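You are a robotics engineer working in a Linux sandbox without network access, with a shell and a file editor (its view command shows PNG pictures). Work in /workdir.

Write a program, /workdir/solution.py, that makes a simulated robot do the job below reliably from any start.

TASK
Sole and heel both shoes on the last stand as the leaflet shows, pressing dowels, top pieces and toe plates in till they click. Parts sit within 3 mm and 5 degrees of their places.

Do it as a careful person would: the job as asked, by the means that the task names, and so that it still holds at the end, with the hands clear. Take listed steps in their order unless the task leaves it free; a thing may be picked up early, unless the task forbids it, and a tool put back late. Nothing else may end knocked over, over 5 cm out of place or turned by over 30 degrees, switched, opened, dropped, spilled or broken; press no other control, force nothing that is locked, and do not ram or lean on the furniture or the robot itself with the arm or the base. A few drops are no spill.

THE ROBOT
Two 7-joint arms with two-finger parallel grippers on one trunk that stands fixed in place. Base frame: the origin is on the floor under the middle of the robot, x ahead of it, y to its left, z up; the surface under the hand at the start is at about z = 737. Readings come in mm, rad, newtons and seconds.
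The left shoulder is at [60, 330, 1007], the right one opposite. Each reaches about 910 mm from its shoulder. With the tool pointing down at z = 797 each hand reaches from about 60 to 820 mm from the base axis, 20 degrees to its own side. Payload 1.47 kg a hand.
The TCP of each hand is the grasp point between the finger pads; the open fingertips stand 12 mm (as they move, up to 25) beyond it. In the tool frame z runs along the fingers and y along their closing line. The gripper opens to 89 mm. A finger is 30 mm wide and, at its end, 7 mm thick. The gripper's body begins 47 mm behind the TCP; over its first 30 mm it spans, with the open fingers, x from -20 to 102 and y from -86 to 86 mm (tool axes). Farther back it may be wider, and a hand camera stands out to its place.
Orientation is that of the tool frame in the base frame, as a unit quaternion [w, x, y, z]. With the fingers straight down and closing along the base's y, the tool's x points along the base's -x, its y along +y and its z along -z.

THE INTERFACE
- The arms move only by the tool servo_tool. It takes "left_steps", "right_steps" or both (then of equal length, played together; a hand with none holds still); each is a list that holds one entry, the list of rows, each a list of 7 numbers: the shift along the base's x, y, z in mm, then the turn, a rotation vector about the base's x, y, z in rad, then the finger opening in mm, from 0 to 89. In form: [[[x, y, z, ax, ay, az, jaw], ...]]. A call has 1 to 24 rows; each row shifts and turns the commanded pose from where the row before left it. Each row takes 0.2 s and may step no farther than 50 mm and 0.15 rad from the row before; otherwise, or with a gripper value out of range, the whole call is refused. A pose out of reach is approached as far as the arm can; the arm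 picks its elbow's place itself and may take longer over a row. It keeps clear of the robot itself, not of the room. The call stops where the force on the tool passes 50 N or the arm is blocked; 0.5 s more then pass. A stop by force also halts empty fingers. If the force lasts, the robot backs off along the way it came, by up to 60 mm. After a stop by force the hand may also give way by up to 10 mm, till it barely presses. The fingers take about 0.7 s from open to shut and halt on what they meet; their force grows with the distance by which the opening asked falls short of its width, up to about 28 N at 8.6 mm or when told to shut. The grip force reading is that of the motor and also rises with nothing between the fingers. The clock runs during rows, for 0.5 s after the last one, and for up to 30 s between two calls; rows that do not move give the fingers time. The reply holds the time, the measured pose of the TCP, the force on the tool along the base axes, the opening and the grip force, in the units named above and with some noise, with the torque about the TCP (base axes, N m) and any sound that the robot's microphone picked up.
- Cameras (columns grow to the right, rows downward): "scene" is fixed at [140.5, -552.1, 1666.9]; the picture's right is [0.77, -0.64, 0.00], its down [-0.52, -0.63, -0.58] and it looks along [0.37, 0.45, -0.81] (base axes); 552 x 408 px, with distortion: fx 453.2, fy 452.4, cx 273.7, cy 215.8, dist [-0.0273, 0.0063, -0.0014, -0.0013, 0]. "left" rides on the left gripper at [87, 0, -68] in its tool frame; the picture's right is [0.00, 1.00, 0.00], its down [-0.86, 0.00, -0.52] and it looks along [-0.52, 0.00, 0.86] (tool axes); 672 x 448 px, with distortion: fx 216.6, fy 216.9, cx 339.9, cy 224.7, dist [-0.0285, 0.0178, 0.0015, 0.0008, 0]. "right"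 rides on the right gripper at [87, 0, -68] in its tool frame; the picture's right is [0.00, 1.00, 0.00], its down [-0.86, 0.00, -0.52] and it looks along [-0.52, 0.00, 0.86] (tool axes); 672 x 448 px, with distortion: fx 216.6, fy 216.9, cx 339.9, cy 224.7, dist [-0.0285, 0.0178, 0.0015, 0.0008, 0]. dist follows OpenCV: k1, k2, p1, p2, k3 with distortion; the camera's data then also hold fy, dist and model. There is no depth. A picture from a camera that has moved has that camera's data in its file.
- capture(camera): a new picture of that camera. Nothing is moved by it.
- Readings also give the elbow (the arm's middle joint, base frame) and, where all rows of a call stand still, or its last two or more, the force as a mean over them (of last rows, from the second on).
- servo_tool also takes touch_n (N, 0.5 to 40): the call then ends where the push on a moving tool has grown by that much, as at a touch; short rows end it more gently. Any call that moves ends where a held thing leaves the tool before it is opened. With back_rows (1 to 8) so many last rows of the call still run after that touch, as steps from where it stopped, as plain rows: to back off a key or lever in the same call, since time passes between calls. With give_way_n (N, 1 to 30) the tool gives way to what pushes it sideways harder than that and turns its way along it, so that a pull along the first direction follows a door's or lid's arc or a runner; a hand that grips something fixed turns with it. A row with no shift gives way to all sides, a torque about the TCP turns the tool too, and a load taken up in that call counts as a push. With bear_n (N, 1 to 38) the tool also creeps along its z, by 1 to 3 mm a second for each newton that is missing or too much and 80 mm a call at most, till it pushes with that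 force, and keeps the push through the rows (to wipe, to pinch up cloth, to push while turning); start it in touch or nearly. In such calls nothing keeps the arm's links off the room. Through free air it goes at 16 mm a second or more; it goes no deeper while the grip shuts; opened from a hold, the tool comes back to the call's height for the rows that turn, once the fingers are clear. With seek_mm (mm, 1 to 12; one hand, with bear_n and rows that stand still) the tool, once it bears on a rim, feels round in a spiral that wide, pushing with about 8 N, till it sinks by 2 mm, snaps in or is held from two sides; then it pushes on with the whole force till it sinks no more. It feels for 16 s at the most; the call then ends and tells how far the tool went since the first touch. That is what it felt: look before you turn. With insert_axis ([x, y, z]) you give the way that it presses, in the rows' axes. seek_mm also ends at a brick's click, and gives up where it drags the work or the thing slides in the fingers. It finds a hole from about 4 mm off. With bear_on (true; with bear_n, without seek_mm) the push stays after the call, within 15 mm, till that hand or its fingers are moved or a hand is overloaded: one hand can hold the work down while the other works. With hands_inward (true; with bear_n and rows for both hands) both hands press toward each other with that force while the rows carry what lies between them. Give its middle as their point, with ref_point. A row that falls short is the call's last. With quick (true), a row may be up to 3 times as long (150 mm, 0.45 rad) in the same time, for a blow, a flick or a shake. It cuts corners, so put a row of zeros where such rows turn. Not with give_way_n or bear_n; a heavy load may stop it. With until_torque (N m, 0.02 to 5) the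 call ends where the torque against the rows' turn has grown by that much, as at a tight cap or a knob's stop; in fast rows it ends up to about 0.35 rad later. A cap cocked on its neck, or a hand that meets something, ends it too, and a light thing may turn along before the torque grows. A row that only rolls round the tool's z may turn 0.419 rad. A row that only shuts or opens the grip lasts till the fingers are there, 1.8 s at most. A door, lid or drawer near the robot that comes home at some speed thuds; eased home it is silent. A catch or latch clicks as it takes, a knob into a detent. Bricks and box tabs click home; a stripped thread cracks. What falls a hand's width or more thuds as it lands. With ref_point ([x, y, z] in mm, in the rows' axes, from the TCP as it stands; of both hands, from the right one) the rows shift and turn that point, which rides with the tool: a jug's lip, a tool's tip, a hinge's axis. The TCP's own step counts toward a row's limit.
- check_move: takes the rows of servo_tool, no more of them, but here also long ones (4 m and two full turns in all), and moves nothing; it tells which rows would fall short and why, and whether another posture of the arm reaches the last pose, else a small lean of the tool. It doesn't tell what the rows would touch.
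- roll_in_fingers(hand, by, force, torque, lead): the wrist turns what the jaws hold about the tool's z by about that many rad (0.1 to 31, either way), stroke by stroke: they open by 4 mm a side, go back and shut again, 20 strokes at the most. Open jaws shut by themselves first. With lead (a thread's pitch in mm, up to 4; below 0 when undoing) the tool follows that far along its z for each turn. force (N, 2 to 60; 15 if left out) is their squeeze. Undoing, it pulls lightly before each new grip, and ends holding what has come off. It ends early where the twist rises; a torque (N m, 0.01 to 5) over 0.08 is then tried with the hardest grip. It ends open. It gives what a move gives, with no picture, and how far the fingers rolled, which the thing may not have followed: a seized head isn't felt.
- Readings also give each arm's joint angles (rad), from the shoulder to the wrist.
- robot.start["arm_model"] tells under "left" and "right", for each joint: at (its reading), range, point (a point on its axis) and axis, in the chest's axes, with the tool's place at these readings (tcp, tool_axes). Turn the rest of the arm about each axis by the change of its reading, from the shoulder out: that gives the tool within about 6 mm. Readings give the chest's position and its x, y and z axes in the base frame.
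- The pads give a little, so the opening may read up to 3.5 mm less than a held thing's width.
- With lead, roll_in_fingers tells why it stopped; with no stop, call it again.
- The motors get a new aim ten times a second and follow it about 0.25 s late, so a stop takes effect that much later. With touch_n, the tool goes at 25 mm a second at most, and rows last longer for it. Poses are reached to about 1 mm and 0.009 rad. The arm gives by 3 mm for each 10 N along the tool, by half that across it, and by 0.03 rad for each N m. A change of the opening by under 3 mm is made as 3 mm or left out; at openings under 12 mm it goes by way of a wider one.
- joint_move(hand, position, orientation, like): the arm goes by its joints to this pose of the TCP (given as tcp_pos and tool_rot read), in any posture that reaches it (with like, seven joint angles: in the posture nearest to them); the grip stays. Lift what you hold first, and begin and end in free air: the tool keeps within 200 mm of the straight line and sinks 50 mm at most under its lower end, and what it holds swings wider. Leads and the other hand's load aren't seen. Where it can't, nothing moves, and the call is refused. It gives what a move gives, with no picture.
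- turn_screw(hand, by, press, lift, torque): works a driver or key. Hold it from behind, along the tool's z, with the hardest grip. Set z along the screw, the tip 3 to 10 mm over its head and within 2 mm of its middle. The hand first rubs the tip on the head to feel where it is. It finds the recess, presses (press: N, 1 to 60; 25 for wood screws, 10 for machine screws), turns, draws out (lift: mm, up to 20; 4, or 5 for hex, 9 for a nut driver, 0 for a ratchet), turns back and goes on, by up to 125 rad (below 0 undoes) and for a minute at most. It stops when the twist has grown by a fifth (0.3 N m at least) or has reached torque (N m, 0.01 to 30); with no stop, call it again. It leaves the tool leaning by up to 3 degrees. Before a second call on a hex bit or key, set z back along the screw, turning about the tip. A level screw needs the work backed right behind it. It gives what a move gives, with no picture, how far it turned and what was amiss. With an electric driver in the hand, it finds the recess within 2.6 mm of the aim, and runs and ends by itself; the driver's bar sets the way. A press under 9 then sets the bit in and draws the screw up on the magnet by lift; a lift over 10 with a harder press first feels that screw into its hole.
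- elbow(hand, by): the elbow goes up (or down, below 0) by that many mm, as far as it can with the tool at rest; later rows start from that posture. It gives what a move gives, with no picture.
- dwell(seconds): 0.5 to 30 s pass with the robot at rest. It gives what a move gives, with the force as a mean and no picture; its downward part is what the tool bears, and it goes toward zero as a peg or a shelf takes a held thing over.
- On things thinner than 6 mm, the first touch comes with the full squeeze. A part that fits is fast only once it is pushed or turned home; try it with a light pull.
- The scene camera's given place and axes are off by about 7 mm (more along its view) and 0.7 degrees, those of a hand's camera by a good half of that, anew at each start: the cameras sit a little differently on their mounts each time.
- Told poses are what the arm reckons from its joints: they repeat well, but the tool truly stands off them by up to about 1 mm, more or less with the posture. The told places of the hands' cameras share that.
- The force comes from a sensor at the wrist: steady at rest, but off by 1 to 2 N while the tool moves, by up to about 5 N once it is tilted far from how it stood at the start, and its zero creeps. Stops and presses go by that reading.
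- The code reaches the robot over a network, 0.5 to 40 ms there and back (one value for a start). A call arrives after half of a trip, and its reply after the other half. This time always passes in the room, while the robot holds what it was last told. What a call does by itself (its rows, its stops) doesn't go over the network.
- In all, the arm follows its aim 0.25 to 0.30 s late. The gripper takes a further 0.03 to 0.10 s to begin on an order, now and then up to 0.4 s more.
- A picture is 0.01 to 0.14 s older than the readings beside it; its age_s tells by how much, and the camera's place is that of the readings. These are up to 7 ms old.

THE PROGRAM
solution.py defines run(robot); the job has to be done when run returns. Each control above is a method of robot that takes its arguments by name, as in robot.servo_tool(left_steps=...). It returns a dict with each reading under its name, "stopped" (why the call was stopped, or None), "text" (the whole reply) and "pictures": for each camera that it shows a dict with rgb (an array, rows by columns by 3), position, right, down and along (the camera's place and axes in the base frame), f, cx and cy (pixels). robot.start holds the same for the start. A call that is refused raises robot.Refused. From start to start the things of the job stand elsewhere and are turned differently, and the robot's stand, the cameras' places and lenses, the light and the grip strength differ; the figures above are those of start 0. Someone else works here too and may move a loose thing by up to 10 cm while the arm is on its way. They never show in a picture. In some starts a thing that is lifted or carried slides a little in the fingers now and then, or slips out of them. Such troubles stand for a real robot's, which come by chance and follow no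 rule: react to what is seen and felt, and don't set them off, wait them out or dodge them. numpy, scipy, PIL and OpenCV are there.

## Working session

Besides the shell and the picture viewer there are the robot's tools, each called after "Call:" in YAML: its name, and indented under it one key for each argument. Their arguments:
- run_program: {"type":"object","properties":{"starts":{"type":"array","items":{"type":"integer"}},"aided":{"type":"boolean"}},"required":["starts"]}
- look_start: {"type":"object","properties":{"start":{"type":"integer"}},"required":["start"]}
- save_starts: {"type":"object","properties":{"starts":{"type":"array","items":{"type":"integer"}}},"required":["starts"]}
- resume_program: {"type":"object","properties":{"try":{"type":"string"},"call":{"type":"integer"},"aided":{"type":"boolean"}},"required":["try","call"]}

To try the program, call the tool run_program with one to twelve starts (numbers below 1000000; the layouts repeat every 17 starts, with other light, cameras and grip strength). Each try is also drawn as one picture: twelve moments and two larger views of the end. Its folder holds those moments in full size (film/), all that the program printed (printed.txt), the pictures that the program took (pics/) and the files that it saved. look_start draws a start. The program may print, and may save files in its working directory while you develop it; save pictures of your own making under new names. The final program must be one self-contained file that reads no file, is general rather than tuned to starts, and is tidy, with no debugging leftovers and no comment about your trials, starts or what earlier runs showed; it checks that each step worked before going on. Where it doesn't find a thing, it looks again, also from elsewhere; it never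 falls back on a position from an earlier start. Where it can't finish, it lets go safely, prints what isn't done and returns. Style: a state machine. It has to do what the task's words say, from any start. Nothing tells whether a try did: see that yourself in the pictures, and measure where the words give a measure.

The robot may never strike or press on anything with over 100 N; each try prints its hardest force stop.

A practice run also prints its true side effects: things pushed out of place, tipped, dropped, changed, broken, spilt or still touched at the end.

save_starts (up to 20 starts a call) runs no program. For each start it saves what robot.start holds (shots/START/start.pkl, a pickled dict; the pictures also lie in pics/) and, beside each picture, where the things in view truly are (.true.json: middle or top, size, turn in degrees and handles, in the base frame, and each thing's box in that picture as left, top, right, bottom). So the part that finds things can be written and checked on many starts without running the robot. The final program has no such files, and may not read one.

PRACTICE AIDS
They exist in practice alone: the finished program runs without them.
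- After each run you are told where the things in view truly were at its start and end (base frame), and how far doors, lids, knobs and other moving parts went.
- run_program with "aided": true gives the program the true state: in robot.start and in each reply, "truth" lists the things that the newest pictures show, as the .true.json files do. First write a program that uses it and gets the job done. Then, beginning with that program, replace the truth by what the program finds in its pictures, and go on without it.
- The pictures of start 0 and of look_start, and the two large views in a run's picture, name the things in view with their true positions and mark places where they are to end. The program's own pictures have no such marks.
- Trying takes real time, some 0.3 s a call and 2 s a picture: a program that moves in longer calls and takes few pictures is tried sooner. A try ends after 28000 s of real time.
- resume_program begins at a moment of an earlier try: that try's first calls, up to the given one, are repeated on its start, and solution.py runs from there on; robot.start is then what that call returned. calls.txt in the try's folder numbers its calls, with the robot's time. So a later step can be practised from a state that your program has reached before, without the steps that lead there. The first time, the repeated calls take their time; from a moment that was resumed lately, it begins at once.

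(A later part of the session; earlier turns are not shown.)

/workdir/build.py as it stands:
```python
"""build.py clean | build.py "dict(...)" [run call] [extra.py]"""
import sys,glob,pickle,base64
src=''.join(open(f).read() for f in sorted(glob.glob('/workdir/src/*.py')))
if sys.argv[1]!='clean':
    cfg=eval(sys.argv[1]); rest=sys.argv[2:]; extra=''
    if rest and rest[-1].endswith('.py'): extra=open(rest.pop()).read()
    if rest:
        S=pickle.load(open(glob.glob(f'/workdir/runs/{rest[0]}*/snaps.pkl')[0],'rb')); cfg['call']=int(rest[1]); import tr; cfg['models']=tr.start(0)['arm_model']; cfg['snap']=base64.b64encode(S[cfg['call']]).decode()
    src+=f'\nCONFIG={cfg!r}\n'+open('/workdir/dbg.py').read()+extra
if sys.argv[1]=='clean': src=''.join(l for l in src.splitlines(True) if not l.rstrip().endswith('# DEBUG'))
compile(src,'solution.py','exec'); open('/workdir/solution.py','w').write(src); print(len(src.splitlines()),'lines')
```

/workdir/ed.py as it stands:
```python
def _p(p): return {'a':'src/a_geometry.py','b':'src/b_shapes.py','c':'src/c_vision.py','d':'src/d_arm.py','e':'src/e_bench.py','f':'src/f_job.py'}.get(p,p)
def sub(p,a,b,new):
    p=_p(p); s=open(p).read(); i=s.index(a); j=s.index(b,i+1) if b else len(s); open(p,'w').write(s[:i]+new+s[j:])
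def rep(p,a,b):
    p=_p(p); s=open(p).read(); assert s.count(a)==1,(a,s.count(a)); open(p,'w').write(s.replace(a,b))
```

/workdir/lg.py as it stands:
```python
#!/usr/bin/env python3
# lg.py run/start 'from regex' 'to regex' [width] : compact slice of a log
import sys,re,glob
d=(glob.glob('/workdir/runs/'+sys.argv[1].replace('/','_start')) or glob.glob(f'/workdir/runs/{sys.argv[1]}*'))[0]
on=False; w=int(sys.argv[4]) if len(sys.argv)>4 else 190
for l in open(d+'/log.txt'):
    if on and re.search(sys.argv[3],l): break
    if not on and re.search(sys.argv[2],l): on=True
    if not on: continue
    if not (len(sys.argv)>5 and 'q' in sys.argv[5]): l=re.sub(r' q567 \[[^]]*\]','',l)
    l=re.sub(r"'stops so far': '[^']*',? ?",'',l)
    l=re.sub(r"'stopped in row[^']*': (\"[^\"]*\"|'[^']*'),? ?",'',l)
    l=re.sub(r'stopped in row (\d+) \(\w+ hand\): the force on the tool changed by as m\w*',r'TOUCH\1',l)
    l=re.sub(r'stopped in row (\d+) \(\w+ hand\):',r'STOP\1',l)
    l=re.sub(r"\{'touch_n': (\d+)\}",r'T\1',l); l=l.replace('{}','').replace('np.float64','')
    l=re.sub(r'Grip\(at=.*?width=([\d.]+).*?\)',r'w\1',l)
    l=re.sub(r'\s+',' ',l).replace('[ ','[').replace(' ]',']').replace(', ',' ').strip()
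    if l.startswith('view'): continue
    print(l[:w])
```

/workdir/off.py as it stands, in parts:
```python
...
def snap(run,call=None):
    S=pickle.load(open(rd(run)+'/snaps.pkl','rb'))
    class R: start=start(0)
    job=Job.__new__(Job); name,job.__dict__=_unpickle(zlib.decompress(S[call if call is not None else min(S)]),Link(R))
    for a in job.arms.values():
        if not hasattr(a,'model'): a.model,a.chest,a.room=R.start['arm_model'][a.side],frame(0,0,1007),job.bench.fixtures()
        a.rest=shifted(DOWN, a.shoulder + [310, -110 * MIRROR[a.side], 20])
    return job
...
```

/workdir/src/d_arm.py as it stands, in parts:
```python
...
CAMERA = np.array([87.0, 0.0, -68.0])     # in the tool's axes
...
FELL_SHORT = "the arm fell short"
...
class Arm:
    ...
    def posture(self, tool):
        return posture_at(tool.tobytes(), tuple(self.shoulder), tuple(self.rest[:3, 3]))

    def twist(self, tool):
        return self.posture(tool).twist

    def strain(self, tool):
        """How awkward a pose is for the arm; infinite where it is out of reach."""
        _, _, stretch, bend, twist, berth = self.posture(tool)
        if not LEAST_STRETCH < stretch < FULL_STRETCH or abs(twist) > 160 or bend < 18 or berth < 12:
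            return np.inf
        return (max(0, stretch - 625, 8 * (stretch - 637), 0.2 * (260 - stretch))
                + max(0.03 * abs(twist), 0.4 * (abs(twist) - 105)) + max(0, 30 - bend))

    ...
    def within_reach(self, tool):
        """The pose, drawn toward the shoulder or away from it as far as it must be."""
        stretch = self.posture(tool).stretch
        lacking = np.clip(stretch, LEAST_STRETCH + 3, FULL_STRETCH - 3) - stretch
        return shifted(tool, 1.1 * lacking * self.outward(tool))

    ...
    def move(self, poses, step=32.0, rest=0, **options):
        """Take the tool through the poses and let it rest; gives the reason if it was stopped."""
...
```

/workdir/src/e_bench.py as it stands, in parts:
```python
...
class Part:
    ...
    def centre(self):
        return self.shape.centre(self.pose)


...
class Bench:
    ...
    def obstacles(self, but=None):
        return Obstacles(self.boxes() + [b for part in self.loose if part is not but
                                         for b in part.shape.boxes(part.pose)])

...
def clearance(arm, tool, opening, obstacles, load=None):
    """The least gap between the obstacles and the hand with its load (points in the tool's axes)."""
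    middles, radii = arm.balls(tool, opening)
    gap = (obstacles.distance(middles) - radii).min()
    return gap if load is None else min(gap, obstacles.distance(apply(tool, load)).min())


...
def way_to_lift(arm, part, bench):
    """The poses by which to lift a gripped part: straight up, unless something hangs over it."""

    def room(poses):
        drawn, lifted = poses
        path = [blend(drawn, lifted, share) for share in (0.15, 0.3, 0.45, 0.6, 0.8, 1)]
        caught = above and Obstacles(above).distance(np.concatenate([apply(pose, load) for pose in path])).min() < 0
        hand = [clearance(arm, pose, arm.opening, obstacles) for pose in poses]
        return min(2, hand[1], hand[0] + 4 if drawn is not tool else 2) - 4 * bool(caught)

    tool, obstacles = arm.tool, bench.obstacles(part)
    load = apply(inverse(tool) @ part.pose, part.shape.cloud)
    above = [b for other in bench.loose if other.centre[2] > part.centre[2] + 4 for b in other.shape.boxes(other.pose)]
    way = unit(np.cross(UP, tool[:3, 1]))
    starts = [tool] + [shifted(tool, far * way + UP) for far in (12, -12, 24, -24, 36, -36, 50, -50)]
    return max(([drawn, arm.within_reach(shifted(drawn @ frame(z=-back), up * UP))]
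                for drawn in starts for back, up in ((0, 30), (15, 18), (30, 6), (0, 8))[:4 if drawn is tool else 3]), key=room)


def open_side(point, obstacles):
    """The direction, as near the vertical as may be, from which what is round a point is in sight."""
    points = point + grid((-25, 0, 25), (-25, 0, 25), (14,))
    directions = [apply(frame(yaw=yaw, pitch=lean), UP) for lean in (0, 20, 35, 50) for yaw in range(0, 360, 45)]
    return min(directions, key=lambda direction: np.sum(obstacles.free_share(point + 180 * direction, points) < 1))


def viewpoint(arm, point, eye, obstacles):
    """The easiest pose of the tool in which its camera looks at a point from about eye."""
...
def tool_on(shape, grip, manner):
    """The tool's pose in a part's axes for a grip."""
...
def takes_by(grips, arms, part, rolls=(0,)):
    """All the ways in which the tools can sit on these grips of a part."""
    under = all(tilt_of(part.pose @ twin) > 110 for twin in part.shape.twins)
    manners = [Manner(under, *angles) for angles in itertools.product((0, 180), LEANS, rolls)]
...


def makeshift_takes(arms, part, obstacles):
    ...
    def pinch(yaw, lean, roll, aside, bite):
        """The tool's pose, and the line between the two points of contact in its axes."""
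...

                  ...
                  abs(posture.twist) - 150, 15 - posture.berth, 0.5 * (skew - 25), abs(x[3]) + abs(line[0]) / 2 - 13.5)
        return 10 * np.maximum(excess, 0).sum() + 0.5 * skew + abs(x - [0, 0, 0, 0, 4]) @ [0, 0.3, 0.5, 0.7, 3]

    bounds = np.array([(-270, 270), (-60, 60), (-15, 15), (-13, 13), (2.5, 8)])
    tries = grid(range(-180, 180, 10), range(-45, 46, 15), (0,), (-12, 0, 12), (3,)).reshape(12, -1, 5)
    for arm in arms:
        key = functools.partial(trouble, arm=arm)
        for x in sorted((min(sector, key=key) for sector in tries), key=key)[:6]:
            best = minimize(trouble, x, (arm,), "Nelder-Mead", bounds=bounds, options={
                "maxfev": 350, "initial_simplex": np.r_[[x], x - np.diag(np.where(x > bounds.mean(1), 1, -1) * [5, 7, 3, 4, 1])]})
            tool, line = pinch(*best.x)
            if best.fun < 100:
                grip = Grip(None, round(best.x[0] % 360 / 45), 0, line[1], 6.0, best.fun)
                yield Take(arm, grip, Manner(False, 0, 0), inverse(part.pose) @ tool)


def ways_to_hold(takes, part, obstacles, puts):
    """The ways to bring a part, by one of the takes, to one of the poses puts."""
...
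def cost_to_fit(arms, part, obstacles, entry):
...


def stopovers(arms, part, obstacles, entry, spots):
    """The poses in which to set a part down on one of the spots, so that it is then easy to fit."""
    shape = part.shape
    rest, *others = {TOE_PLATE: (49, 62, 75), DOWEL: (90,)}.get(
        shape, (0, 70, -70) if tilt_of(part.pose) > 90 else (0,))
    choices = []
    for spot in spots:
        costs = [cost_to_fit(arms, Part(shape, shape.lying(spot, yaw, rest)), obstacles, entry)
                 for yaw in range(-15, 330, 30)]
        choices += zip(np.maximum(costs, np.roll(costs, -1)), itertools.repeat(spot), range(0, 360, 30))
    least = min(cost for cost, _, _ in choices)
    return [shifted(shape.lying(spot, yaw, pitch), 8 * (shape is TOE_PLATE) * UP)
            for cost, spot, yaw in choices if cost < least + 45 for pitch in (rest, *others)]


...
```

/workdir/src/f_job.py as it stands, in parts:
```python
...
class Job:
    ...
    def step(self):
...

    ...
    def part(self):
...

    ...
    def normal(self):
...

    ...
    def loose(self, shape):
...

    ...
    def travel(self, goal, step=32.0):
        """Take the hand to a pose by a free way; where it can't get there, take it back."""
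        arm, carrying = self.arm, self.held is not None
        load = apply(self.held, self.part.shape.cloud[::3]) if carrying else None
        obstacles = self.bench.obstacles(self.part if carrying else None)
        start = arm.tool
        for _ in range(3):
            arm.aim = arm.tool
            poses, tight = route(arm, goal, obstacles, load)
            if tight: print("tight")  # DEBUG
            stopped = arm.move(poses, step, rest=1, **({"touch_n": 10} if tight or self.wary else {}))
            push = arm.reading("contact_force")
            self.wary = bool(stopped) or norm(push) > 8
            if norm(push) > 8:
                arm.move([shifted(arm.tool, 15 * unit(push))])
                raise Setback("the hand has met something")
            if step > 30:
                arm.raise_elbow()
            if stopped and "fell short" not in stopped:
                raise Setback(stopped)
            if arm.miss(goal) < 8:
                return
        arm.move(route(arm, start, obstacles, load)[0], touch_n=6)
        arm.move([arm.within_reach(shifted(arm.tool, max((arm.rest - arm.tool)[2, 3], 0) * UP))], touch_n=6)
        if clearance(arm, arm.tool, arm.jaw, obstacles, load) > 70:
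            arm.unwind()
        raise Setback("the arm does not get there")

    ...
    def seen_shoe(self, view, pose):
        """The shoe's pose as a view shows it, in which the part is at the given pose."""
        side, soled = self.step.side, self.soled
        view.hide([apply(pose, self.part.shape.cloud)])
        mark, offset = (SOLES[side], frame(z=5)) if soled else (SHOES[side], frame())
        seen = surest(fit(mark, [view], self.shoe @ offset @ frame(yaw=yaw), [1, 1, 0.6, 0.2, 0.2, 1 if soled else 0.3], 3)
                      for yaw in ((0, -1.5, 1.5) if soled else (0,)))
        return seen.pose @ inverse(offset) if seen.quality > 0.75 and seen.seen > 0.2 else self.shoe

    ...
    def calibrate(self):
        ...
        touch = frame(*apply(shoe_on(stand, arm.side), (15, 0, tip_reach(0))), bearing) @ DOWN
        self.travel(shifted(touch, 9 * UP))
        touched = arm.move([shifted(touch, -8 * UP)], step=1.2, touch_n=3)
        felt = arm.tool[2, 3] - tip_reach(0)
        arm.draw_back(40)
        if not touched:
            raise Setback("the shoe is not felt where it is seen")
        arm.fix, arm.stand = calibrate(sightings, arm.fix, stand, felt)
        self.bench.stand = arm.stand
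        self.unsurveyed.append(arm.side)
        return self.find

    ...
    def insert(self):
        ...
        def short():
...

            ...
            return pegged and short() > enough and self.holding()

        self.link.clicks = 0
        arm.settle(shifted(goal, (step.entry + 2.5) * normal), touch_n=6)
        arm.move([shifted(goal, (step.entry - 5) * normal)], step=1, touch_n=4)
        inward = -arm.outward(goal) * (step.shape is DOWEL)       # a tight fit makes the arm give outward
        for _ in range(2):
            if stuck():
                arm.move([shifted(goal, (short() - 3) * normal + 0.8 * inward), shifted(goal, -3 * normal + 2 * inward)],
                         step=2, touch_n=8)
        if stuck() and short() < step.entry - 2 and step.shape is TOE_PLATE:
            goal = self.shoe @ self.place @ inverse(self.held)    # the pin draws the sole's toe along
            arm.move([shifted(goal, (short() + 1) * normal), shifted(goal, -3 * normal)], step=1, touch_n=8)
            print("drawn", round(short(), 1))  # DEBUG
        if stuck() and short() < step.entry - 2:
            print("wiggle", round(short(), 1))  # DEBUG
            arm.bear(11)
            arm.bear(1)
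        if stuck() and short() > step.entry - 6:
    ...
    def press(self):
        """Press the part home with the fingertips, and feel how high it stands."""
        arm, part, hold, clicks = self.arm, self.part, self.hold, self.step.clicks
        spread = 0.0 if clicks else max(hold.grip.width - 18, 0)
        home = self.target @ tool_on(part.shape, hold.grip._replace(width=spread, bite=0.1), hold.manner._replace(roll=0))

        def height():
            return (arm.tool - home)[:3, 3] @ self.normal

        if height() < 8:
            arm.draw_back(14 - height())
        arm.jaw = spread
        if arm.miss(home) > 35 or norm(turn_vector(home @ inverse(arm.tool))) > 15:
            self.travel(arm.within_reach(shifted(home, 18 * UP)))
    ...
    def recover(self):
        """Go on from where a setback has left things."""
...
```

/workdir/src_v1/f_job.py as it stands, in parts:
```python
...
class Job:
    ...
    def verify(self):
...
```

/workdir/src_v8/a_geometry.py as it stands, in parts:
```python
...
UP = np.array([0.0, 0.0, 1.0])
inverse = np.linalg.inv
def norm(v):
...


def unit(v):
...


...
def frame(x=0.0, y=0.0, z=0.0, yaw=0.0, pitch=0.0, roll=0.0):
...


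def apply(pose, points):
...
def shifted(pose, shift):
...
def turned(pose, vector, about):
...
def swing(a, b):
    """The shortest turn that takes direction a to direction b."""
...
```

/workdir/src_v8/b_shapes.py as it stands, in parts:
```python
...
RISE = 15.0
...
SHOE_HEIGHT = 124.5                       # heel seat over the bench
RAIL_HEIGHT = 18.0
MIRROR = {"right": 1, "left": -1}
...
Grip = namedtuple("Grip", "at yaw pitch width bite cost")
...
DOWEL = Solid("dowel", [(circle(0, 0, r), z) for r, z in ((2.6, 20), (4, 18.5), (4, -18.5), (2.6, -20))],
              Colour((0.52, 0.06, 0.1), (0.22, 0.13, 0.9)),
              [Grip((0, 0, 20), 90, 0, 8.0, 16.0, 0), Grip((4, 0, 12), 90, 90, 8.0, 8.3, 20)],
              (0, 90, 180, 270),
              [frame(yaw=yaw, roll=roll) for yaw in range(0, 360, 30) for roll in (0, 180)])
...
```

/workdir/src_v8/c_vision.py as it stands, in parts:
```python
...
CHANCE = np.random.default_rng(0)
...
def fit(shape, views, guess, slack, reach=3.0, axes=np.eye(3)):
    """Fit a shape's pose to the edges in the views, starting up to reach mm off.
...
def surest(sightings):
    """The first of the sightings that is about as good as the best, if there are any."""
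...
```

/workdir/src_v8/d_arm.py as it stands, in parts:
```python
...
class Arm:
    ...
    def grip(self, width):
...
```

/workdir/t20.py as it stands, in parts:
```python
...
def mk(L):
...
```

```bash
cd /workdir && python3 t53.py 046/1 324 | cut -c1-250; ./lg.py 046/6 '== plan \[7\] dowel left call 491' '== give_up' 200 | grep -E -B2 -A5 '== grasp' | grep -E '^#|Setb|^fit' | head -42
```

```text
>>> [316.8   81.99 867.93] yaw 3.0 tilt 0.0
>>> part [241.48 199.47  17.26] yaw -120.3 tilt 0.0 [ 0. -0.  1.]
>>> 0 insert 52 0s | l 194 w62 cork (162, 3.0, 0) (0, 180, 0, 0) t0/0 | l 202 w62 cork (162, 3.0, 0) (0, 180, 8, 0) t8/8
>>> 40 insert 0 2s
>>> 120 set down 73 8s | l 71 w62 cork (162, 3.0, 0) (0, 180, 0, 0) t0/0 | l 80 w62 cork (162, 3.0, 0) (0, 180, -8, 0) t8/8
>>> 180 set down 12 19s | l 80 w70 cork None (0, 0, 0, 0) t0/0 | l 81 w52 cork None (0, 0, 0, 0) t0/0
>>> 280 set down 12 19s | l 71 w70 cork None (0, 0, 0, 0) t0/0 | l 73 w52 cork None (0, 0, 0, 0) t0/0
>>> 280 slide 0 32s
fit dowel v[95 96] q0.75 s1.00 [698.16 176.18 880.36] yaw 3.4 tilt 93.0 d [0.4 -0.16 0.82] [-3.75 8.86 0.16]
fit dowel v[95 96] q0.79 s1.00 [698.26 176.2 880.56] yaw 4.7 tilt 90.1 d [0.1 0.02 0.2] [-1.58 14.52 -2.01]
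#496 t1242 l 7 [8.9 0.99 -20.66] j53 T5 -> [701.7 176.8 912.7] F [-0.2 0.8 -0.8] o 52.8 g 0.1 E-9/2/649 {'left hand out of reach approached as far as the arm can': 'row 3 (row 3: the arm is stretched;
#497 t1244 l 5 [5.28 0.17 -12.35] j53 T5 -> [701.0 177.4 912.6] F [-0.1 1.0 -0.5] o 52.8 g 0.1 E-9/5/649 {'left hand out of reach approached as far as the arm can': 'row 1 (row 1: the arm is stretched
#498 t1244 l 5 [5.98 -0.43 -12.25] j53 T5 -> [701.1 177.4 912.7] F [-0.3 0.9 -0.6] o 52.8 g 0.0 E-6/2/648 {'left hand out of reach approached as far as the arm can': 'row 1 (row 1: the arm is stretche
#499 t1245 l 5 [5.88 -0.43 -12.35] j53 T5 -> [700.5 177.4 912.4] F [0.0 1.1 -0.4] o 52.8 g 0.1 E-5/9/649 {'left hand out of reach approached as far as the arm can': 'row 1 (row 1: the arm is stretched
#500 t1246 l 5 [6.48 -0.43 -12.05] j53 T5 -> [700.1 177.5 911.9] F [-0.4 1.2 -0.4] o 52.8 g 0.0 E-5/7/650 {'left hand out of reach approached as far as the arm can': 'row 1 (row 1: the arm is stretche
fit dowel v[99 100] q0.74 s1.00 [698.27 176.37 880.52] yaw -173.8 tilt 90.8 d [0.71 -0.4 1.25] [-0.71 -0.5 0.64]
fit dowel v[99 100] q0.74 s1.00 [698.32 176.27 880.59] yaw -175.0 tilt 90.0 d [0.05 -0.1 0.07] [0.18 -2.36 -0.41]
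#512 t1295 l 6 [-0.37 -0.24 -18.8] j53 T5 -> [697.8 176.5 901.6] F [-0.1 0.6 -0.4] o 52.8 g 0.1 E-4/9/586
#513 t1296 l 3 [-0.33 -0.19 0.09] j53 T5 -> [696.6 175.9 901.4] F [0.3 1.2 -0.2] o 52.8 g 0.1 E-3/8/583
#514 t1297 l 3 [0.39 0.17 0.21] j53 T5 -> [697.4 177.1 902.1] F [0.3 1.0 -0.4] o 52.8 g 0.1 E-3/8/583
#515 t1298 l 3 [-0.09 -0.55 -0.21] j53 T5 -> [697.5 175.9 902.0] F [0.0 1.1 -0.4] o 52.8 g 0.1 E-3/8/586
#516 t1300 l 5 [0. 0. 0.] j0 -> [697.1 176.2 902.5] F [-0.8 1.0 1.8] o 40.0 g 27.5 E-3/8/585
fit dowel v[103 104] q0.83 s1.00 [696.68 175.24 881.54] yaw 150.2 tilt 88.6 d [-0.24 0.31 0.49] [0.74 -1.48 -0.11]
fit dowel v[103 104] q0.82 s1.00 [696.81 175.16 881.67] yaw 154.8 tilt 90.0 d [0.13 -0.08 0.13] [-0.96 -2.09 0.56]
#533 t1356 l 6 [-1.42 2.4 -19.86] j53 T5 -> [684.7 181.0 903.0] F [0.2 1.2 -0.5] o 52.8 g 0.1 E-7/19/570
#534 t1358 l 3 [0.46 0.04 -0.51] j53 T5 -> [686.0 180.9 902.2] F [0.1 1.3 -0.7] o 52.8 g 0.0 E-7/19/572
#535 t1359 l 3 [-0.32 0.1 -0.03] j53 T5 -> [685.1 181.1 902.4] F [0.0 0.8 -0.5] o 52.8 g 0.0 E-7/19/571
#536 t1361 l 5 [0. 0. 0.] j0 -> [686.5 181.4 907.7] F [-0.9 1.7 6.3] o 0.0 g 22.0 E-7/20/570
>>> Setback: the grip has missed
#545 t1406 l 7 [38.63 -66.92 -20.7] j21 -> [711.9 212.0 923.9] F [-0.2 1.0 -0.7] o 20.5 g 0.1 E-17/41/584
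fit dowel v[107 108] q0.88 s1.00 [705.03 181.05 881.37] yaw 153.2 tilt 90.8 d [-0.68 1. 1.73] [-1.21 -0.88 0.22]
#547 t1408 l 6 [0.63 -2.23 -20.63] j21 T5 -> [713.2 210.1 905.9] F [-0.8 1.4 2.2] o 20.5 g 0.3 E-17/43/576
#548 t1409 l 3 [-0.34 -0.08 -1.58] j21 T5 -> [712.8 210.2 905.8] F [-0.4 1.2 4.5] o 20.5 g 0.1 E-17/44/575
#549 t1410 l 3 [-0.1 -0.14 -1.52] j21 T5 -> [712.8 210.2 905.8] F [-1.6 1.6 6.4] o 20.5 g 0.2 E-17/44/574
#550 t1411 l 3 [-0.1 -0.14 -1.52] j21 T5 -> [712.9 210.2 905.8] F [-1.9 1.7 8.4] o 20.8 g 0.2 E-17/44/574
#551 t1412 l 3 [-0.16 -0.14 -1.52] j21 T5 -> [713.2 209.9 905.8] F [-2.1 1.8 9.4] o 20.8 g 0.4 E-17/44/576
#561 t1458 l 7 [-31.01 60.47 -42.5] j21 -> [700.1 183.6 923.4] F [0.0 1.4 -0.6] o 20.5 g 0.1 E4/11/564
fit dowel v[111 112] q0.75 s1.00 [706.29 179.65 882.27] yaw -177.4 tilt 94.4 d [0.44 -0.13 1.63] [3.81 -2.3 -0.6]
#563 t1460 l 6 [2.56 -3.55 -20.63] j21 T5 -> [703.0 179.3 905.2] F [-0.7 2.0 2.4] o 20.5 g 0.0 E5/14/557
#564 t1461 l 3 [-0.33 0.11 -1.51] j21 T5 -> [702.7 179.7 904.9] F [-0.1 1.6 4.0] o 20.5 g 0.1 E5/14/556
#565 t1462 l 3 [-0.15 -0.13 -1.33] j21 T5 -> [702.8 179.4 905.0] F [-1.5 2.2 6.1] o 20.5 g 0.0 E5/14/555
#566 t1463 l 3 [-0.21 0.05 -1.39] j21 T5 -> [702.8 179.5 904.8] F [-1.3 1.9 6.7] o 20.5 g 0.2 E5/14/556
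#567 t1464 l 3 [-0.21 -0.01 -1.27] j21 T5 -> [702.9 179.4 904.8] F [-2.0 2.0 7.6] o 20.8 g 0.1 E5/14/556
#582 t1517 l 7 [73.37 0.88 -27.89] j21 -> [708.2 148.7 925.1] F [-0.2 1.4 -0.9] o 21.2 g 0.0 E-10/17/619
fit dowel v[115 116] q0.77 s1.00 [700.92 175.36 881.64] yaw -137.8 tilt 91.1 d [-0.1 0.22 0.47] [-1.35 3.56 -0.73]
#584 t1519 l 6 [2.81 5.89 -21.4] j21 T5 -> [710.8 154.1 905.2] F [-0.6 0.6 1.6] o 21.5 g 0.1 E-11/16/625
#585 t1520 l 3 [0.17 0.38 -0.95] j21 T5 -> [710.9 154.4 905.2] F [-1.5 0.6 2.9] o 21.5 g 0.4 E-11/16/626
#586 t1521 l 3 [0.11 0.2 -0.95] j21 T5 -> [710.9 154.3 905.2] F [-2.1 0.3 4.1] o 21.5 g 0.8 E-11/16/625
#587 t1522 l 3 [0.11 0.26 -0.95] j21 T5 -> [710.9 154.3 905.2] F [-2.5 0.5 5.4] o 21.5 g 1.2 E-11/16/625
#588 t1524 l 3 [0.11 0.26 -0.95] j21 T5 -> [711.2 154.3 905.1] F [-2.9 0.6 6.1] o 21.5 g 1.1 E-12/17/627
```

```bash
cd /workdir && sed -n '/^def fit(/,/^def fit_held/p' src/c_vision.py; sed -n '/^class Shape/,/^class Sheet/p' src/b_shapes.py; grep -n -A6 '^DOWEL =' src/b_shapes.py; grep -n -A6 '^def swing\|^def turned' src/a_geometry.py
```

```text
def fit(shape, views, guess, slack, reach=3.0, axes=np.eye(3)):
    """Fit a shape's pose to the edges in the views, starting up to reach mm off.

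    slack tells how far the pose may be from the guess: three shifts and three turns, along the
    columns of axes.  The last view is taken as exact; the others may each be a little off.
    """
    size = 7 + 3 * (len(views) - 1)
    stiffness = 1 / np.r_[slack, 0.25, [0.4] * (size - 7)] ** 2
    state, pose, start = np.zeros(size), guess, shape.centre(guess)
    for share in (1.0, 0.7, 0.45, 0.25, 0.0, 0.0):
        rows, misses, weights, widths, sights = [], [], [], [], []
        for i, view in enumerate(reversed(views)):
            own = slice(4 + 3 * i, 7 + 3 * i)
            placed = shifted(pose, state[own]) if i else pose
            pixels = np.clip(np.round(share * reach * view.scale(start)), 2, 24)
            points, found, normal, weight, in_sight = find_edges(view, shape, placed, pixels)
            points = apply(placed, points)
            at, slopes = edge_slopes(view, points, normal)
            row = np.zeros((len(points), size))
            row[:, :3] = slopes @ axes
            row[:, 3:6] = np.radians(np.cross(points - shape.centre(placed), slopes)) @ axes
            row[:, 6] = 1
            if i:
                row[:, own] = slopes
            rows.append(row)
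            misses.append(((found - at) * normal).sum(1) - state[6])
            weights.append(weight)
            widths.append(np.full(len(points), 0.3 * pixels))
            sights.append(in_sight)
        rows, misses, weights, widths, sights = map(
            np.concatenate, (rows, misses, weights, widths, sights))
        step = np.zeros(size)
        for _ in range(4):
            trust = weights / (1 + ((misses - rows @ step) / widths) ** 2) / np.maximum(widths, 0.8) ** 2
            step = np.linalg.solve(rows.T @ (rows * trust[:, None]) + np.diag(stiffness),
                                   rows.T @ (trust * misses) - stiffness * state)
        state += step
        pose = shifted(turned(pose, axes @ step[3:6], shape.centre(pose)), axes @ step[:3])
    hits = np.minimum(weights / 0.3, 1) / (1 + ((misses - rows @ step) / 0.9) ** 4)
    return Sighting(pose, hits.sum() / (sights.sum() + 3), sights.mean())


def surest(sightings):
    """The first of the sightings that is about as good as the best, if there are any."""
    sightings = list(sightings)
    return next((s for s in sightings if all(s.quality > other.quality - 0.015 for other in sightings)), None)


def fit_held(shape, view, tool, held, bite, squash):
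class Shape:
    """What is known of a thing's form and colour, in its own axes.

    twins are the turns that leave it as it is; rests are the pitches at which it can lie.
    """

    def __init__(self, name, cloud, thick, colour, grips, rests, twins):
        self.name, self.cloud, self.thick, self.colour, self.grips = name, cloud, thick, colour, grips
        self.rests, self.twins = rests, twins or [frame()]
        self.low, self.high = cloud.min(0), cloud.max(0)
        self.middle = (self.low + self.high) / 2
        self.radius = norm(cloud - self.middle).max()
        self.overturn = frame(z=-thick, roll=180)

    def centre(self, pose):
        return apply(pose, self.middle)

    def boxes(self, pose):
        return [box(pose, self.low, self.high)]

    def wall(self, view, pose):
        """The way from the face that a view shows to the other."""
        return -self.thick * UP * np.sign(apply(inverse(pose), view.pose[:3, 3])[2])

    def lying(self, spot, yaw, pitch):
        """The pose in which the part touches a level spot."""
        attitude = frame(pitch=pitch)
        heights = apply(attitude, self.cloud)[:, 2]
        foot = self.cloud[heights < heights.min() + 0.1].mean(0)
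        return spot @ frame(yaw=yaw) @ frame(*(foot - self.middle)[:2]) @ attitude @ frame(*-foot)

    def twin_near(self, pose, other):
        return max((pose @ twin for twin in self.twins), key=lambda p: np.sum(p[:3, :3] * other[:3, :3]))

    def apart(self, pose, other):
        """How far any point of the thing has to go, at most, from one pose to the other."""
        return norm(apply(self.twin_near(pose, other) - other, self.cloud)).max()


class Sheet(Shape):
248:DOWEL = Solid("dowel", [(circle(0, 0, r), z) for r, z in ((2.6, 20), (4, 18.5), (4, -18.5), (2.6, -20))],
249-              Colour((0.52, 0.06, 0.1), (0.22, 0.13, 0.9)),
250-              [Grip((0, 0, 20), 90, 0, 8.0, 16.0, 0), Grip((4, 0, 12), 90, 90, 8.0, 8.3, 20)],
251-              (0, 90, 180, 270),
252-              [frame(yaw=yaw, roll=roll) for yaw in range(0, 360, 30) for roll in (0, 180)])
253-BRASS = Colour((1.2, 0.62, 0.1), (0.6, 0.36, 1.5), 1.0,
254-               [Colour((0.5, 0.38, 0.8), (0.25, 0.14, 0.6)), Colour((0.12, 0.05, 1.1), (0.2, 0.2, 0.45)),
61:def turned(pose, vector, about):
62-    rotation = turn_matrix(vector)
63-    return pose_of(rotation, about - rotation @ about) @ pose
64-
65-
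66-def blend(a, b, share):
67-    rotation = turn_matrix(share * turn_vector(b @ inverse(a))) @ a[:3, :3]
--
75:def swing(a, b):
76-    """The shortest turn that takes direction a to direction b."""
77-    return unit(np.cross(a, b)) * angle_between(a, b)
78-
79-
80-def yaw_of(pose):
81-    return np.degrees(np.arctan2(pose[1, 0], pose[0, 0]))
```

```bash
cd /workdir && sed -n '/^def fit_resting/,/^def /p' src/c_vision.py | head -24; cat > t71.py <<'E'
from off import *
job=snap('046/1',324); S=job.bench.stand; part=job.loose(job.step.shape)[0]; ob=job.bench.obstacles(part)
H=sorted(ways_to_hold(takes_by(part.shape.grips,job.arms.values(),part),part,ob,[job.entry]),key=lambda h:h.cost)
for h in H[:3]:
    for p in (h.pick,h.put):
        t=p@h.tool; say(round(h.cost),h.arm.strain(t),[clearance(h.arm,shifted(t,2.5*UP),j,ob) for j in (h.opening,h.grip.width)],clearance(h.arm,t@frame(z=-14),h.opening,ob), h.opening, ps(t))
say([ (p.shape.name,ps(inverse(S)@p.pose)) for p in job.bench.fitted])
E
python3 t71.py
```

```text
def fit_resting(shape, views, guess, reach):
    """Fit a loose part; it is taken to rest on something level unless the views say otherwise."""
    seen = fit(shape, views, guess, [6, 6, 6, 6, 6, 8], reach)
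    tilt, hinge = tilt_of(seen.pose), unit(np.cross(UP, seen.pose[:3, 2]))
    rest = abs(min(shape.rests, key=lambda pitch: tilt_of(seen.pose @ frame(pitch=-pitch))))
    doubt = 0.02 if isinstance(shape, Sheet) else 0.2 if abs(rest - tilt) < 14 else 0.1
    if abs(rest - tilt) < 30:
        resting = fit(shape, views, turned(seen.pose, (rest - tilt) * hinge, shape.centre(seen.pose)),
                      [6, 6, 6, 0.15, 8 if rest % 180 else 0.15, 8], 2,
                      np.column_stack([hinge, np.cross(UP, hinge), UP]))
        if resting.quality > seen.quality - doubt:
            seen = resting
    return seen._replace(pose=way_up(shape, views, seen.pose))


def leaflet_guess(views, level):
194 0.10973397038169623 [np.float64(3.4940006963420274), np.float64(0.11541795540131261)] 14.994000487802168 75.2 [475.95 148.53 901.23] yaw -27.2 tilt 180.0
194 4.366795873472575 [np.float64(2.355170336654737), np.float64(-1.0234614167726477)] 13.855170336654737 75.2 [475.56 152.63 900.09] yaw 92.8 tilt 180.0
202 0.09497946610610433 [np.float64(3.4621756000401547), np.float64(0.11655455319305474)] 14.82559237476812 75.2 [474.98 149.03 903.12] yaw -27.2 tilt 172.0
202 3.1982860526540993 [np.float64(2.322716993051131), np.float64(-1.0230341484042356)] 13.686469955433154 75.2 [475.61 151.54 901.98] yaw 92.8 tilt 172.0
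206 0.13246208166050466 [np.float64(3.466144958055338), np.float64(0.12030901750586054)] 14.830233695070547 75.2 [476.92 148.04 903.12] yaw -27.2 tilt 172.0
206 7.462653273347269 [np.float64(2.322716993051131), np.float64(-1.0230341484042356)] 13.686469955433154 75.2 [475.5  153.71 901.98] yaw 92.8 tilt 172.0
[('shank', '[ 87.  -60.    7.3] yaw -0.0 tilt 11.5')]
```

```bash
cd /workdir && python3 - <<'E'
from ed import *
rep('f','''        self.bench.stand = arm.stand
''','''        self.bench.stand = min((other.stand for other in self.arms.values() if other.stand is not None),
                               key=lambda pose: pose[2, 3])
''')
rep('c','''    hits = np.minimum(weights / 0.3, 1)''','''    if shape is DOWEL:                    # its spin doesn't show
        pose = shifted(turned(guess, swing(guess[:3, 2], pose[:3, 2]), start), shape.centre(pose) - start)
    hits = np.minimum(weights / 0.3, 1)''')
rep('e','''so that it is then easy to fit."""''','''so that it is then easier to fit."""''')
rep('e','''    least = min(cost for cost, _, _ in choices)
''','''    limit = min(min(cost for cost, _, _ in choices) + 45, cost_to_fit(arms, part, obstacles, entry) - 20)
''')
rep('e','if cost < least + 45 for pitch','if cost < limit for pitch')
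E
grep -hE 'calibrate [34].* [0-9.]+$' runs/04[36]*/log.txt runs/03[49]*/log.txt | awk '{print $NF}' | paste - - | awk '{printf "%.1f ", $1-$2}'; echo; grep -h -A3 'via set down' runs/043*/log.txt | grep -c HOLD;  grep -hE -B1 '^>>> HOLD' runs/043*/log.txt | grep HOLD | sort | uniq -c | sort -k5 -n | awk '$5>130' | head -20; cat t20.py | head -30
```

```text
-1.4 -0.1 -0.3 0.1 -0.8 -0.1 0.9 -0.1 0.1 0.7 -0.9 0.4 -1.9 0.2 0.2 -0.2 0.9 -0.4 -0.4 0.6 -0.1 0.7 -1.0 0.2 -0.3 0.6 0.8 0.5 -0.2 0.1 -0.5 -0.1 0.1 0.0 -0.4 -0.5 -0.2 -0.1 -0.2 -0.4 -0.4 -0.9 0.0 0.0 
7
      1 >>> HOLD r 133 40 (0, 0, -32, 0) 
      1 >>> HOLD r 140 40 (0, 0, -8, 0) via set down
      1 >>> HOLD l 145 77 (0, 0, -8, -7) 
      1 >>> HOLD r 153 40 (1, 180, 48, 0) via set down
      1 >>> HOLD l 157 62 (0, 0, 0, 0) 
      1 >>> HOLD r 158 62 (0, 0, 0, 0) 
      1 >>> HOLD r 164 40 (1, 0, -48, 0) via set down
      1 >>> HOLD l 171 40 (0, 0, -48, 0) 
      1 >>> HOLD r 183 40 (1, 0, -48, 0) via set down
      1 >>> HOLD r 195 21 (0, 180, -48, -7) 
from off import *
import os
ST['quiet']=1
def mk(L):
    class R: start=start(L)
    job=Job(R); T=truth(L); level=np.mean([t['centre'][2] for t in T if 'lift' in t['name']])-21
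    C=pickle.load(open('stands.pkl','rb')) if os.path.exists('stands.pkl') else {}
    if L not in C:
        P=[]
        for s in (L,L+17):
            class R2: start=start(s)
            lv=np.mean([t['centre'][2] for t in truth(s) if 'lift' in t['name']])-21
            for arm in Job(R2).arms.values():
                v=arm.view(R2.start['pictures'][arm.side])
                for g in sheet_guesses(STAND,v,frame(550,0,lv+SHOE_HEIGHT),330,np.arange(0,360,6),1):
                    f=fit(STAND,[v],g,[20,20,15,.7,.7,8],14)
                    if f.quality>.8: P.append([*f.pose[:2,3],yaw_of(f.pose)])
        C[L]=np.mean(P,0); pickle.dump(C,open('stands.pkl','wb'))
    st=frame(*C[L][:2],level+SHOE_HEIGHT,C[L][2]); b=job.bench=Bench(st); job.arm=job.arms['left']
    for a in job.arms.values(): a.stand=st
    for side in MIRROR:
        t=[t for t in T if 'pale' in t['name']][side=='left']
        pl=[p for s,p in mat_places(side) if s is PALE_LIFT][0]
        mat=frame(*t['centre'],t['yaw'])@frame(*-PALE_LIFT.middle)@inverse(pl); b.mats[side]=mat
        for s,p in mat_places(side):
            p=mat@p
            if s.name=='sole':
                t=[t for t in T if 'sole' in t['name']][side=='left']; p=frame(*t['centre'],t['yaw'],t['tilt'])@frame(*-s.middle)
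            b.loose.append(Part(s,p))
    return job
```

```bash
cd /workdir && (python3 t22.py > o1.txt 2>&1 &) ; cat > t72.py <<'E'
from t20 import *
for L in range(17):
    job=mk(L); o=[]; b=job.bench
    for side,arm in job.arms.items():
        point = apply(b.stand, (120, -MIRROR[side] * 290, RAIL_HEIGHT - SHOE_HEIGHT))
        aside = unit(np.cross(UP, point - arm.shoulder + 1e4 * UP))
        for way in (-.25,.25):
            eye=point + 310 * unit(UP + way * aside); t=viewpoint(arm, point, eye, b.obstacles())
            o.append('NONE' if t is None else f'{arm.posture(t).stretch:.0f}/{norm(apply(t,CAMERA)-eye):.0f}/{arm.twist(t):.0f}')
    say(L,*o)
E
python3 t72.py; awk 'length>120 && !/DEBUG/ {print FILENAME": "FNR": "length}' src/*.py; awk 'length>110 && !/DEBUG/' src/*.py | wc -l
```

```text
0 452/0/99 308/0/25 277/0/-10 402/0/-93
1 381/0/107 287/0/87 260/0/7 430/0/-109
2 417/0/91 295/0/7 303/0/-28 449/0/-100
3 411/0/98 272/0/23 328/0/-11 458/0/-93
4 418/0/93 291/0/12 452/0/101 304/0/31
5 474/0/94 341/0/15 339/0/-22 480/0/-97
6 569/0/103 406/0/37 465/0/5 578/0/-84
7 381/0/97 284/0/71 270/0/-15 399/0/-95
8 523/0/102 368/0/33 421/0/-2 618/0/-111
9 527/0/98 378/0/25 343/0/-8 469/0/-91
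10 550/0/102 391/0/33 442/0/1 561/0/-86
11 381/0/92 260/0/9 275/0/-77 370/0/-100
12 489/0/108 318/0/-11 386/0/91 266/0/7
13 466/0/97 324/0/21 329/0/-13 461/0/-94
14 537/0/98 390/0/24 339/0/-10 467/0/-92
15 445/0/105 289/0/40 294/0/6 470/0/-110
16 445/0/111 269/0/-4 306/0/-84 406/0/-105
src/b_shapes.py: 220: 123
src/c_vision.py: 412: 123
src/c_vision.py: 414: 142
src/c_vision.py: 415: 124
src/c_vision.py: 420: 123
src/e_bench.py: 270: 128
src/e_bench.py: 357: 130
src/f_job.py: 219: 123
src/f_job.py: 476: 121
src/f_job.py: 488: 121
src/f_job.py: 552: 122
48
```

```bash
cd /workdir && cat src/a_geometry.py | head -60; sed -n 205,236p src/b_shapes.py; sed -n 385,430p src/c_vision.py
```

```text
"""Sole and heel the two shoes on the last stand, step by step as the leaflet shows.

Each hand first calibrates its camera on the shoes and surveys its half of the bench.  A state
machine then takes every part through find, grasp, carry, insert, press and verify.  Parts are
found by fitting their outlines to colour edges in the hand cameras' pictures.
Lengths are in mm, angles in degrees, poses are 4 x 4 matrices in the base frame.
"""
import contextlib
import copy
import functools
import itertools
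from collections import namedtuple

import cv2
import numpy as np
from scipy.interpolate import PchipInterpolator
from scipy.optimize import minimize
from scipy.spatial.transform import Rotation

# ---------------------------------------------------------------- poses

UP = np.array([0.0, 0.0, 1.0])
inverse = np.linalg.inv


def norm(v):
    return np.sqrt(np.square(v).sum(-1))


def unit(v):
    return v / (norm(v)[..., None] + 1e-12)


def turn_matrix(vector):
    return cv2.Rodrigues(np.radians(np.asarray(vector, float)))[0]


def turn_vector(matrix):
    return np.degrees(Rotation.from_matrix(matrix[:3, :3]).as_rotvec())


def pose_of(rotation, position):
    pose = np.eye(4)
    pose[:3, :3], pose[:3, 3] = rotation, position
    return pose


def frame(x=0.0, y=0.0, z=0.0, yaw=0.0, pitch=0.0, roll=0.0):
    rotation = turn_matrix([0, 0, yaw]) @ turn_matrix([0, pitch, 0]) @ turn_matrix([roll, 0, 0])
    return pose_of(rotation, [x, y, z])


def apply(pose, points):
    return np.asarray(points, float) @ pose[:3, :3].T + pose[:3, 3]


def shifted(pose, shift):
    return pose_of(pose[:3, :3], pose[:3, 3] + shift)


    loops, holes = [], []
    for mirror, y in places:
        loops.append(grown(outline(SOLE_OUTLINE, mirror, y), -0.15))
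        holes += [circle(x, y, 4.05) for x in DOWEL_HOLES]
        holes += [circle(TOE_HOLE[0], y + mirror * TOE_HOLE[1], 2.8),
                  rectangle(53.1, 120.9, y - 8.25, y + 8.25),
                  grown(outline(CORK_OUTLINE, mirror, y), 0.65)]
    return Sheet("shoes", loops, holes, 4.0, Colour((0.78, -0.03, 0.1), (0.2, 0.12, 0.8)),
                 bent=places[0][0], step=2.0 * len(places))


def sole_shape(mirror):
    holes = HEEL_HOLES + [circle(TOE_HOLE[0], mirror * TOE_HOLE[1], 2.9)]
    grips = [Grip((68, mirror * 2.7, rise(68)), 90, -SLOPE, 54.5, 5.6, 0),
             Grip((36, mirror * 1.0, 0), 90, 0, 53.0, 5.6, 25), Grip((138, 0, RISE), 90, 0, 77.8, 5.6, 30),
             Grip((120, mirror * 0.4, RISE), 90, 0, 77.3, 5.6, 50), Grip((156, mirror * -0.5, RISE), 90, 0, 77.3, 5.6, 50)]
    return Sheet("sole", [grown(outline(SOLE_OUTLINE, mirror), 0.1)], holes, 5.0,
                 Colour((0.63, 0.08, 0.4), (0.15, 0.1, 0.7)), grips, (0, 180), bent=mirror, step=3.0)


def cork_shape(mirror):
    grips = [Grip((162, mirror * -3.0, 0), 0, 0, 62.2, 4.6, 0),
             Grip((147, mirror * -0.5, 0), 90, 0, 52.0, 4.6, 25)]
    return Sheet("cork filler", [outline(CORK_OUTLINE, mirror)], [], 4.0,
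                 Colour((0.78, 0.07, 0.15), (0.16, 0.1, 0.7)), grips, (0, 180))


HEEL_HOLES = [circle(x, 0, 4.2) for x in DOWEL_HOLES]
HEEL_GRIPS = [Grip((14, 0, 0), 0, 0, 64.0, 6.0, 0), Grip((36, 0, 0), 90, 0, 53.5, 6.0, 35)]
STAND = shoes_shape([(mirror, -mirror * SHOE_SPACING / 2) for mirror in MIRROR.values()])
SHOES = {side: shoes_shape([(mirror, 0.0)]) for side, mirror in MIRROR.items()}
SOLES = {side: sole_shape(mirror) for side, mirror in MIRROR.items()}
        far = self.depth[row, column] - CHANCE.normal(6, 10, count)
        return self.view.pose[:3, 3] + far[:, None] * ways, unit(outward)

    def support(self, points, normal, width=3):
        """How well the edges bear out contours, given by their points and their normals in the picture."""
        column, row = self.view.project(points).round().clip(0, np.subtract(self.clear.shape[::-1], 1)).astype(int).T
        way = np.round(np.arctan2(*normal.T[::-1]) * 8 / np.pi).astype(int)
        shown = self.clear[row, column] * (norm(points - self.view.pose[:3, 3]).T < self.depth[row, column] + 14)
        return (self.fields[width][way, row, column] * shown).mean(0) / (0.75 * shown.mean(0) + 0.25)


def traced_guesses(shape, traces, near, radius):
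    """The likeliest poses of a part in any attitude: chance guesses, bettered by chance steps."""

    def scores(turns, middles, width):
        points, inner = (loop @ turns.swapaxes(1, 2) + middles[:, None] for loop in (rim, rim - normals))
        total = 0
        for trace in traces:
            at = trace.view.project(points)
            normal = (np.roll(at, 1, 1) - np.roll(at, -1, 1))[..., ::-1] * [1, -1]
            normal *= np.sign(((at - trace.view.project(inner)) * normal).sum(2, keepdims=True))
            facing = abs(((turns @ shape.section[:3, 2]) * unit(middles - trace.view.pose[:3, 3])).sum(1))
            total = total + trace.support(points, normal, width) * np.minimum(facing + 0.4, 1)
        return total

    rim, normals = shape.skeleton()
    points, outward = (np.concatenate(drawn) for drawn in zip(*(trace.draw(40000) for trace in traces)))
    chosen = CHANCE.permutation(np.argsort(norm((points - near)[:, :2]).clip(radius) + CHANCE.random(len(points)))[:20000])
    count = len(chosen)
    rests = Rotation.from_euler("yz", np.c_[CHANCE.choice(np.intersect1d(shape.rests, (0, 180)), count), CHANCE.uniform(0, 360, count)], True)
    leans = Rotation.from_rotvec(CHANCE.normal(0, (1, 1, 0), (count, 3)) * CHANCE.choice((0, 0, 0.2, 0.5, 1.2), (count, 1)))
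    turns = (leans * rests).as_matrix() @ shape.section[:3, :3].T
    fitting = (outward[chosen, None] @ turns)[:, 0] @ normals.T + CHANCE.uniform(0, 0.05, (count, len(rim)))
    middles = points[chosen] - (turns @ rim[fitting.argmax(1), :, None])[..., 0]
    score = scores(turns, middles, 5)
    for kept, stride, width in [(300, 4, 5), (200, 3, 5), (100, 2, 5), (60, 2, 3), (60, 1.5, 3), (60, 1, 3), (60, 0.6, 3)]:
        best = np.argsort(-score)[:kept].repeat(4200 // kept)
        steps = CHANCE.normal(0, stride, (4200, 7)) * np.tile(np.linspace(0, 1, 4200 // kept), kept)[:, None]
        turns = Rotation.from_rotvec(steps[:, :3] * [2.5, 2.5, 1] / shape.radius).as_matrix() @ turns[best]
        middles = middles[best] + steps[:, 3:6] + 2 * steps[:, 6:] * unit(middles[best] - traces[0].view.pose[:3, 3])
        score = scores(turns, middles, width)
        best = score.reshape(kept, -1).argmax(1) + np.arange(0, 4200, 4200 // kept)
        turns, middles, score = turns[best], middles[best], score[best]
    guesses = []
    for i in np.argsort(-score):
        guess = pose_of(turns[i], middles[i]) @ frame(*-shape.middle)
```

```bash
cd /workdir && python3 - <<'E'
from ed import *
rep('a','''machine then takes every part through find, grasp, carry, insert, press and verify.  Parts are
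found by fitting their outlines to colour edges in the hand cameras' pictures.
''','''machine then takes every part through find, plan, approach, grasp, carry, align, insert, release,
inspect and press; a state whose check fails raises a Setback, which leads to recover.  Parts are
found by fitting their outlines to colour edges in the hand cameras' pictures.
''')
rep('b','''             Grip((36, mirror * 1.0, 0), 90, 0, 53.0, 5.6, 25), Grip((138, 0, RISE), 90, 0, 77.8, 5.6, 30),
             Grip((120, mirror * 0.4, RISE), 90, 0, 77.3, 5.6, 50), Grip((156, mirror * -0.5, RISE), 90, 0, 77.3, 5.6, 50)]''',
'''             Grip((36, mirror * 1.0, 0), 90, 0, 53.0, 5.6, 25),
             Grip((138, 0, RISE), 90, 0, 77.8, 5.6, 30),
             Grip((120, mirror * 0.4, RISE), 90, 0, 77.3, 5.6, 50),
             Grip((156, mirror * -0.5, RISE), 90, 0, 77.3, 5.6, 50)]''')
sub('c','    chosen = CHANCE.permutation(','    turns = (leans * rests)',
'''    remoteness = norm((points - near)[:, :2]).clip(radius) + CHANCE.random(len(points))
    chosen = CHANCE.permutation(np.argsort(remoteness)[:20000])
    count = len(chosen)
    pitches = CHANCE.choice(np.intersect1d(shape.rests, (0, 180)), count)
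    rests = Rotation.from_euler("yz", np.c_[pitches, CHANCE.uniform(0, 360, count)], degrees=True)
    leans = Rotation.from_rotvec(CHANCE.normal(0, (1, 1, 0), (count, 3))
                                 * CHANCE.choice((0, 0, 0.2, 0.5, 1.2), (count, 1)))
''')
rep('c','''    for kept, stride, width in [(300, 4, 5), (200, 3, 5), (100, 2, 5), (60, 2, 3), (60, 1.5, 3), (60, 1, 3), (60, 0.6, 3)]:
''','''    for kept, stride, width in [(300, 4, 5), (200, 3, 5), (100, 2, 5),
                                (60, 2, 3), (60, 1.5, 3), (60, 1, 3), (60, 0.6, 3)]:
''')
sub('e','    return max(([drawn, arm.within_reach','def open_side',
'''    lifts = [(0, 30), (15, 18), (30, 6)]
    return max(([drawn, arm.within_reach(shifted(drawn @ frame(z=-back), up * UP))]
                for drawn in starts for back, up in lifts + [(0, 8)] * (drawn is tool)), key=room)


''')
sub('e','            best = minimize(trouble','            tool, line = pinch(*best.x)',
'''            simplex = np.r_[[x], x - np.diag(np.where(x > bounds.mean(1), 1, -1) * [5, 7, 3, 4, 1])]
            best = minimize(trouble, x, (arm,), "Nelder-Mead", bounds=bounds,
                            options={"maxfev": 350, "initial_simplex": simplex})
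''')
rep('f','''        seen = surest(fit(mark, [view], self.shoe @ offset @ frame(yaw=yaw), [1, 1, 0.6, 0.2, 0.2, 1 if soled else 0.3], 3)
''','''        slack = [1, 1, 0.6, 0.2, 0.2, 1 if soled else 0.3]
        seen = surest(fit(mark, [view], self.shoe @ offset @ frame(yaw=yaw), slack, 3)
''')
rep('f','''                arm.move([shifted(goal, (short() - 3) * normal + 0.8 * inward), shifted(goal, -3 * normal + 2 * inward)],
                         step=2, touch_n=8)
''','''                arm.move([shifted(goal, (short() - 3) * normal + 0.8 * inward),
                          shifted(goal, -3 * normal + 2 * inward)], step=2, touch_n=8)
''')
rep('f','''        home = self.target @ tool_on(part.shape, hold.grip._replace(width=spread, bite=0.1), hold.manner._replace(roll=0))
''','''        on_top = hold.grip._replace(width=spread, bite=0.1)
        home = self.target @ tool_on(part.shape, on_top, hold.manner._replace(roll=0))
''')
rep('f','if stopped and "fell short" not in stopped:','if stopped not in (None, FELL_SHORT):')
E
grep -h -o 'stopped in row [0-9]* ([a-z]* hand): .\{20\}' runs/04[36]*/log.txt | sed 's/.*: //' | sort | uniq -c; grep -hc 'fell short' runs/04[36]*/log.txt | paste -s; sleep 240; cat o1.txt | cut -c1-200
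```

```text
      6 the arm was blocked 
      3 the arm was blocked;
   1187 the force on the too
     60 the held thing left 
0	0	0	0	0	0	0	0	0	0	0	0	0	0	0	0	0	0	0	0	0	0
```

```bash
cd /workdir && while pgrep -f t22.py >/dev/null; do sleep 5; done; cat o1.txt | cut -c1-170; python3 build.py "dict(cap=1300)"; rm -rf src_v9; cp -r src src_v9; df -h /workdir | tail -1
```

```text
>>> 0 r74 l70 l58 r64 r67 r68 l62 l63 l64 r66 r59 l46 l45 r57 r69 l49 l60 r79
>>> 1 r77 l72 l62 r71 r63 r65 l68 l69 l40 r113 r66 l45 l46 r64 l75 l90 l66 l103
>>> 2 r81 l78 l68 r69 r71 r73 l74 l76 l64 r52 r51 l59 l60 r49 r58 l62 l67 r75
>>> 3 r72 l74 l70 r59 r62 r65 l76 l79 l54 r56 r54 l51 l59 r53 r55 l53 l63 r60
>>> 4 r73 l72 l60 r61 r65 r67 l60 l63 l64 r81 r48 l57 l56 r47 r54 l62 l66 r65
>>> 5 r71 l78 l66 r60 r64 r66 l69 l71 l84 r55 r49 l55 l55 r49 r54 l56 l68 r64
>>> 6 r73 l69 l63 r125 r67 r69 l69 l70 l37 r71 l64 l46 l49 r90 r68 r100 l59 r70
>>> 7 r77 l71 l59 r64 r67 r68 l64 l65 l104 r61 r55 l50 l50 r53 r70 l55 l63 r81
>>> 8 r77 l68 l63 r84 r71 r73 l69 l71 l131 r66 l63 l46 l50 r63 r63 r84 l58 r65
>>> 9 r68 l69 l53 r63 r66 r67 l60 l71 l55 r89 r59 l44 l54 r60 r60 l45 l59 r63
>>> 10 r72 l73 l67 r100 r64 r66 l73 l75 l42 r67 r65 l46 l55 r65 r65 l50 l61 r67
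>>> 11 r76 l70 l59 r67 r68 r69 l59 l62 l100 r55 r52 l56 l55 r47 l78 r116 l58 r106
>>> 12 r79 l75 l73 r69 r73 r73 l69 l70 l73 r41 r54 l69 l69 r51 r68 l72 l74 r75
>>> 13 r69 l68 l58 r59 r63 r65 l63 l64 l88 r93 r54 l49 l49 r54 r56 l50 l58 r59
>>> 14 r72 l72 l59 r64 r70 r71 l62 l64 l46 r62 r60 l44 l44 r60 r61 l46 l61 r64
>>> 15 r73 l72 l62 r70 r66 r67 l67 l67 l57 r113 l66 l47 l44 r66 r66 l90 l61 r75
>>> 16 r74 l79 l68 r63 r67 r68 l68 l71 r86 r46 r46 l65 l64 r44 r65 l68 l70 r70
2386 lines
/dev/vda        252G   13G   69G  16% /
```

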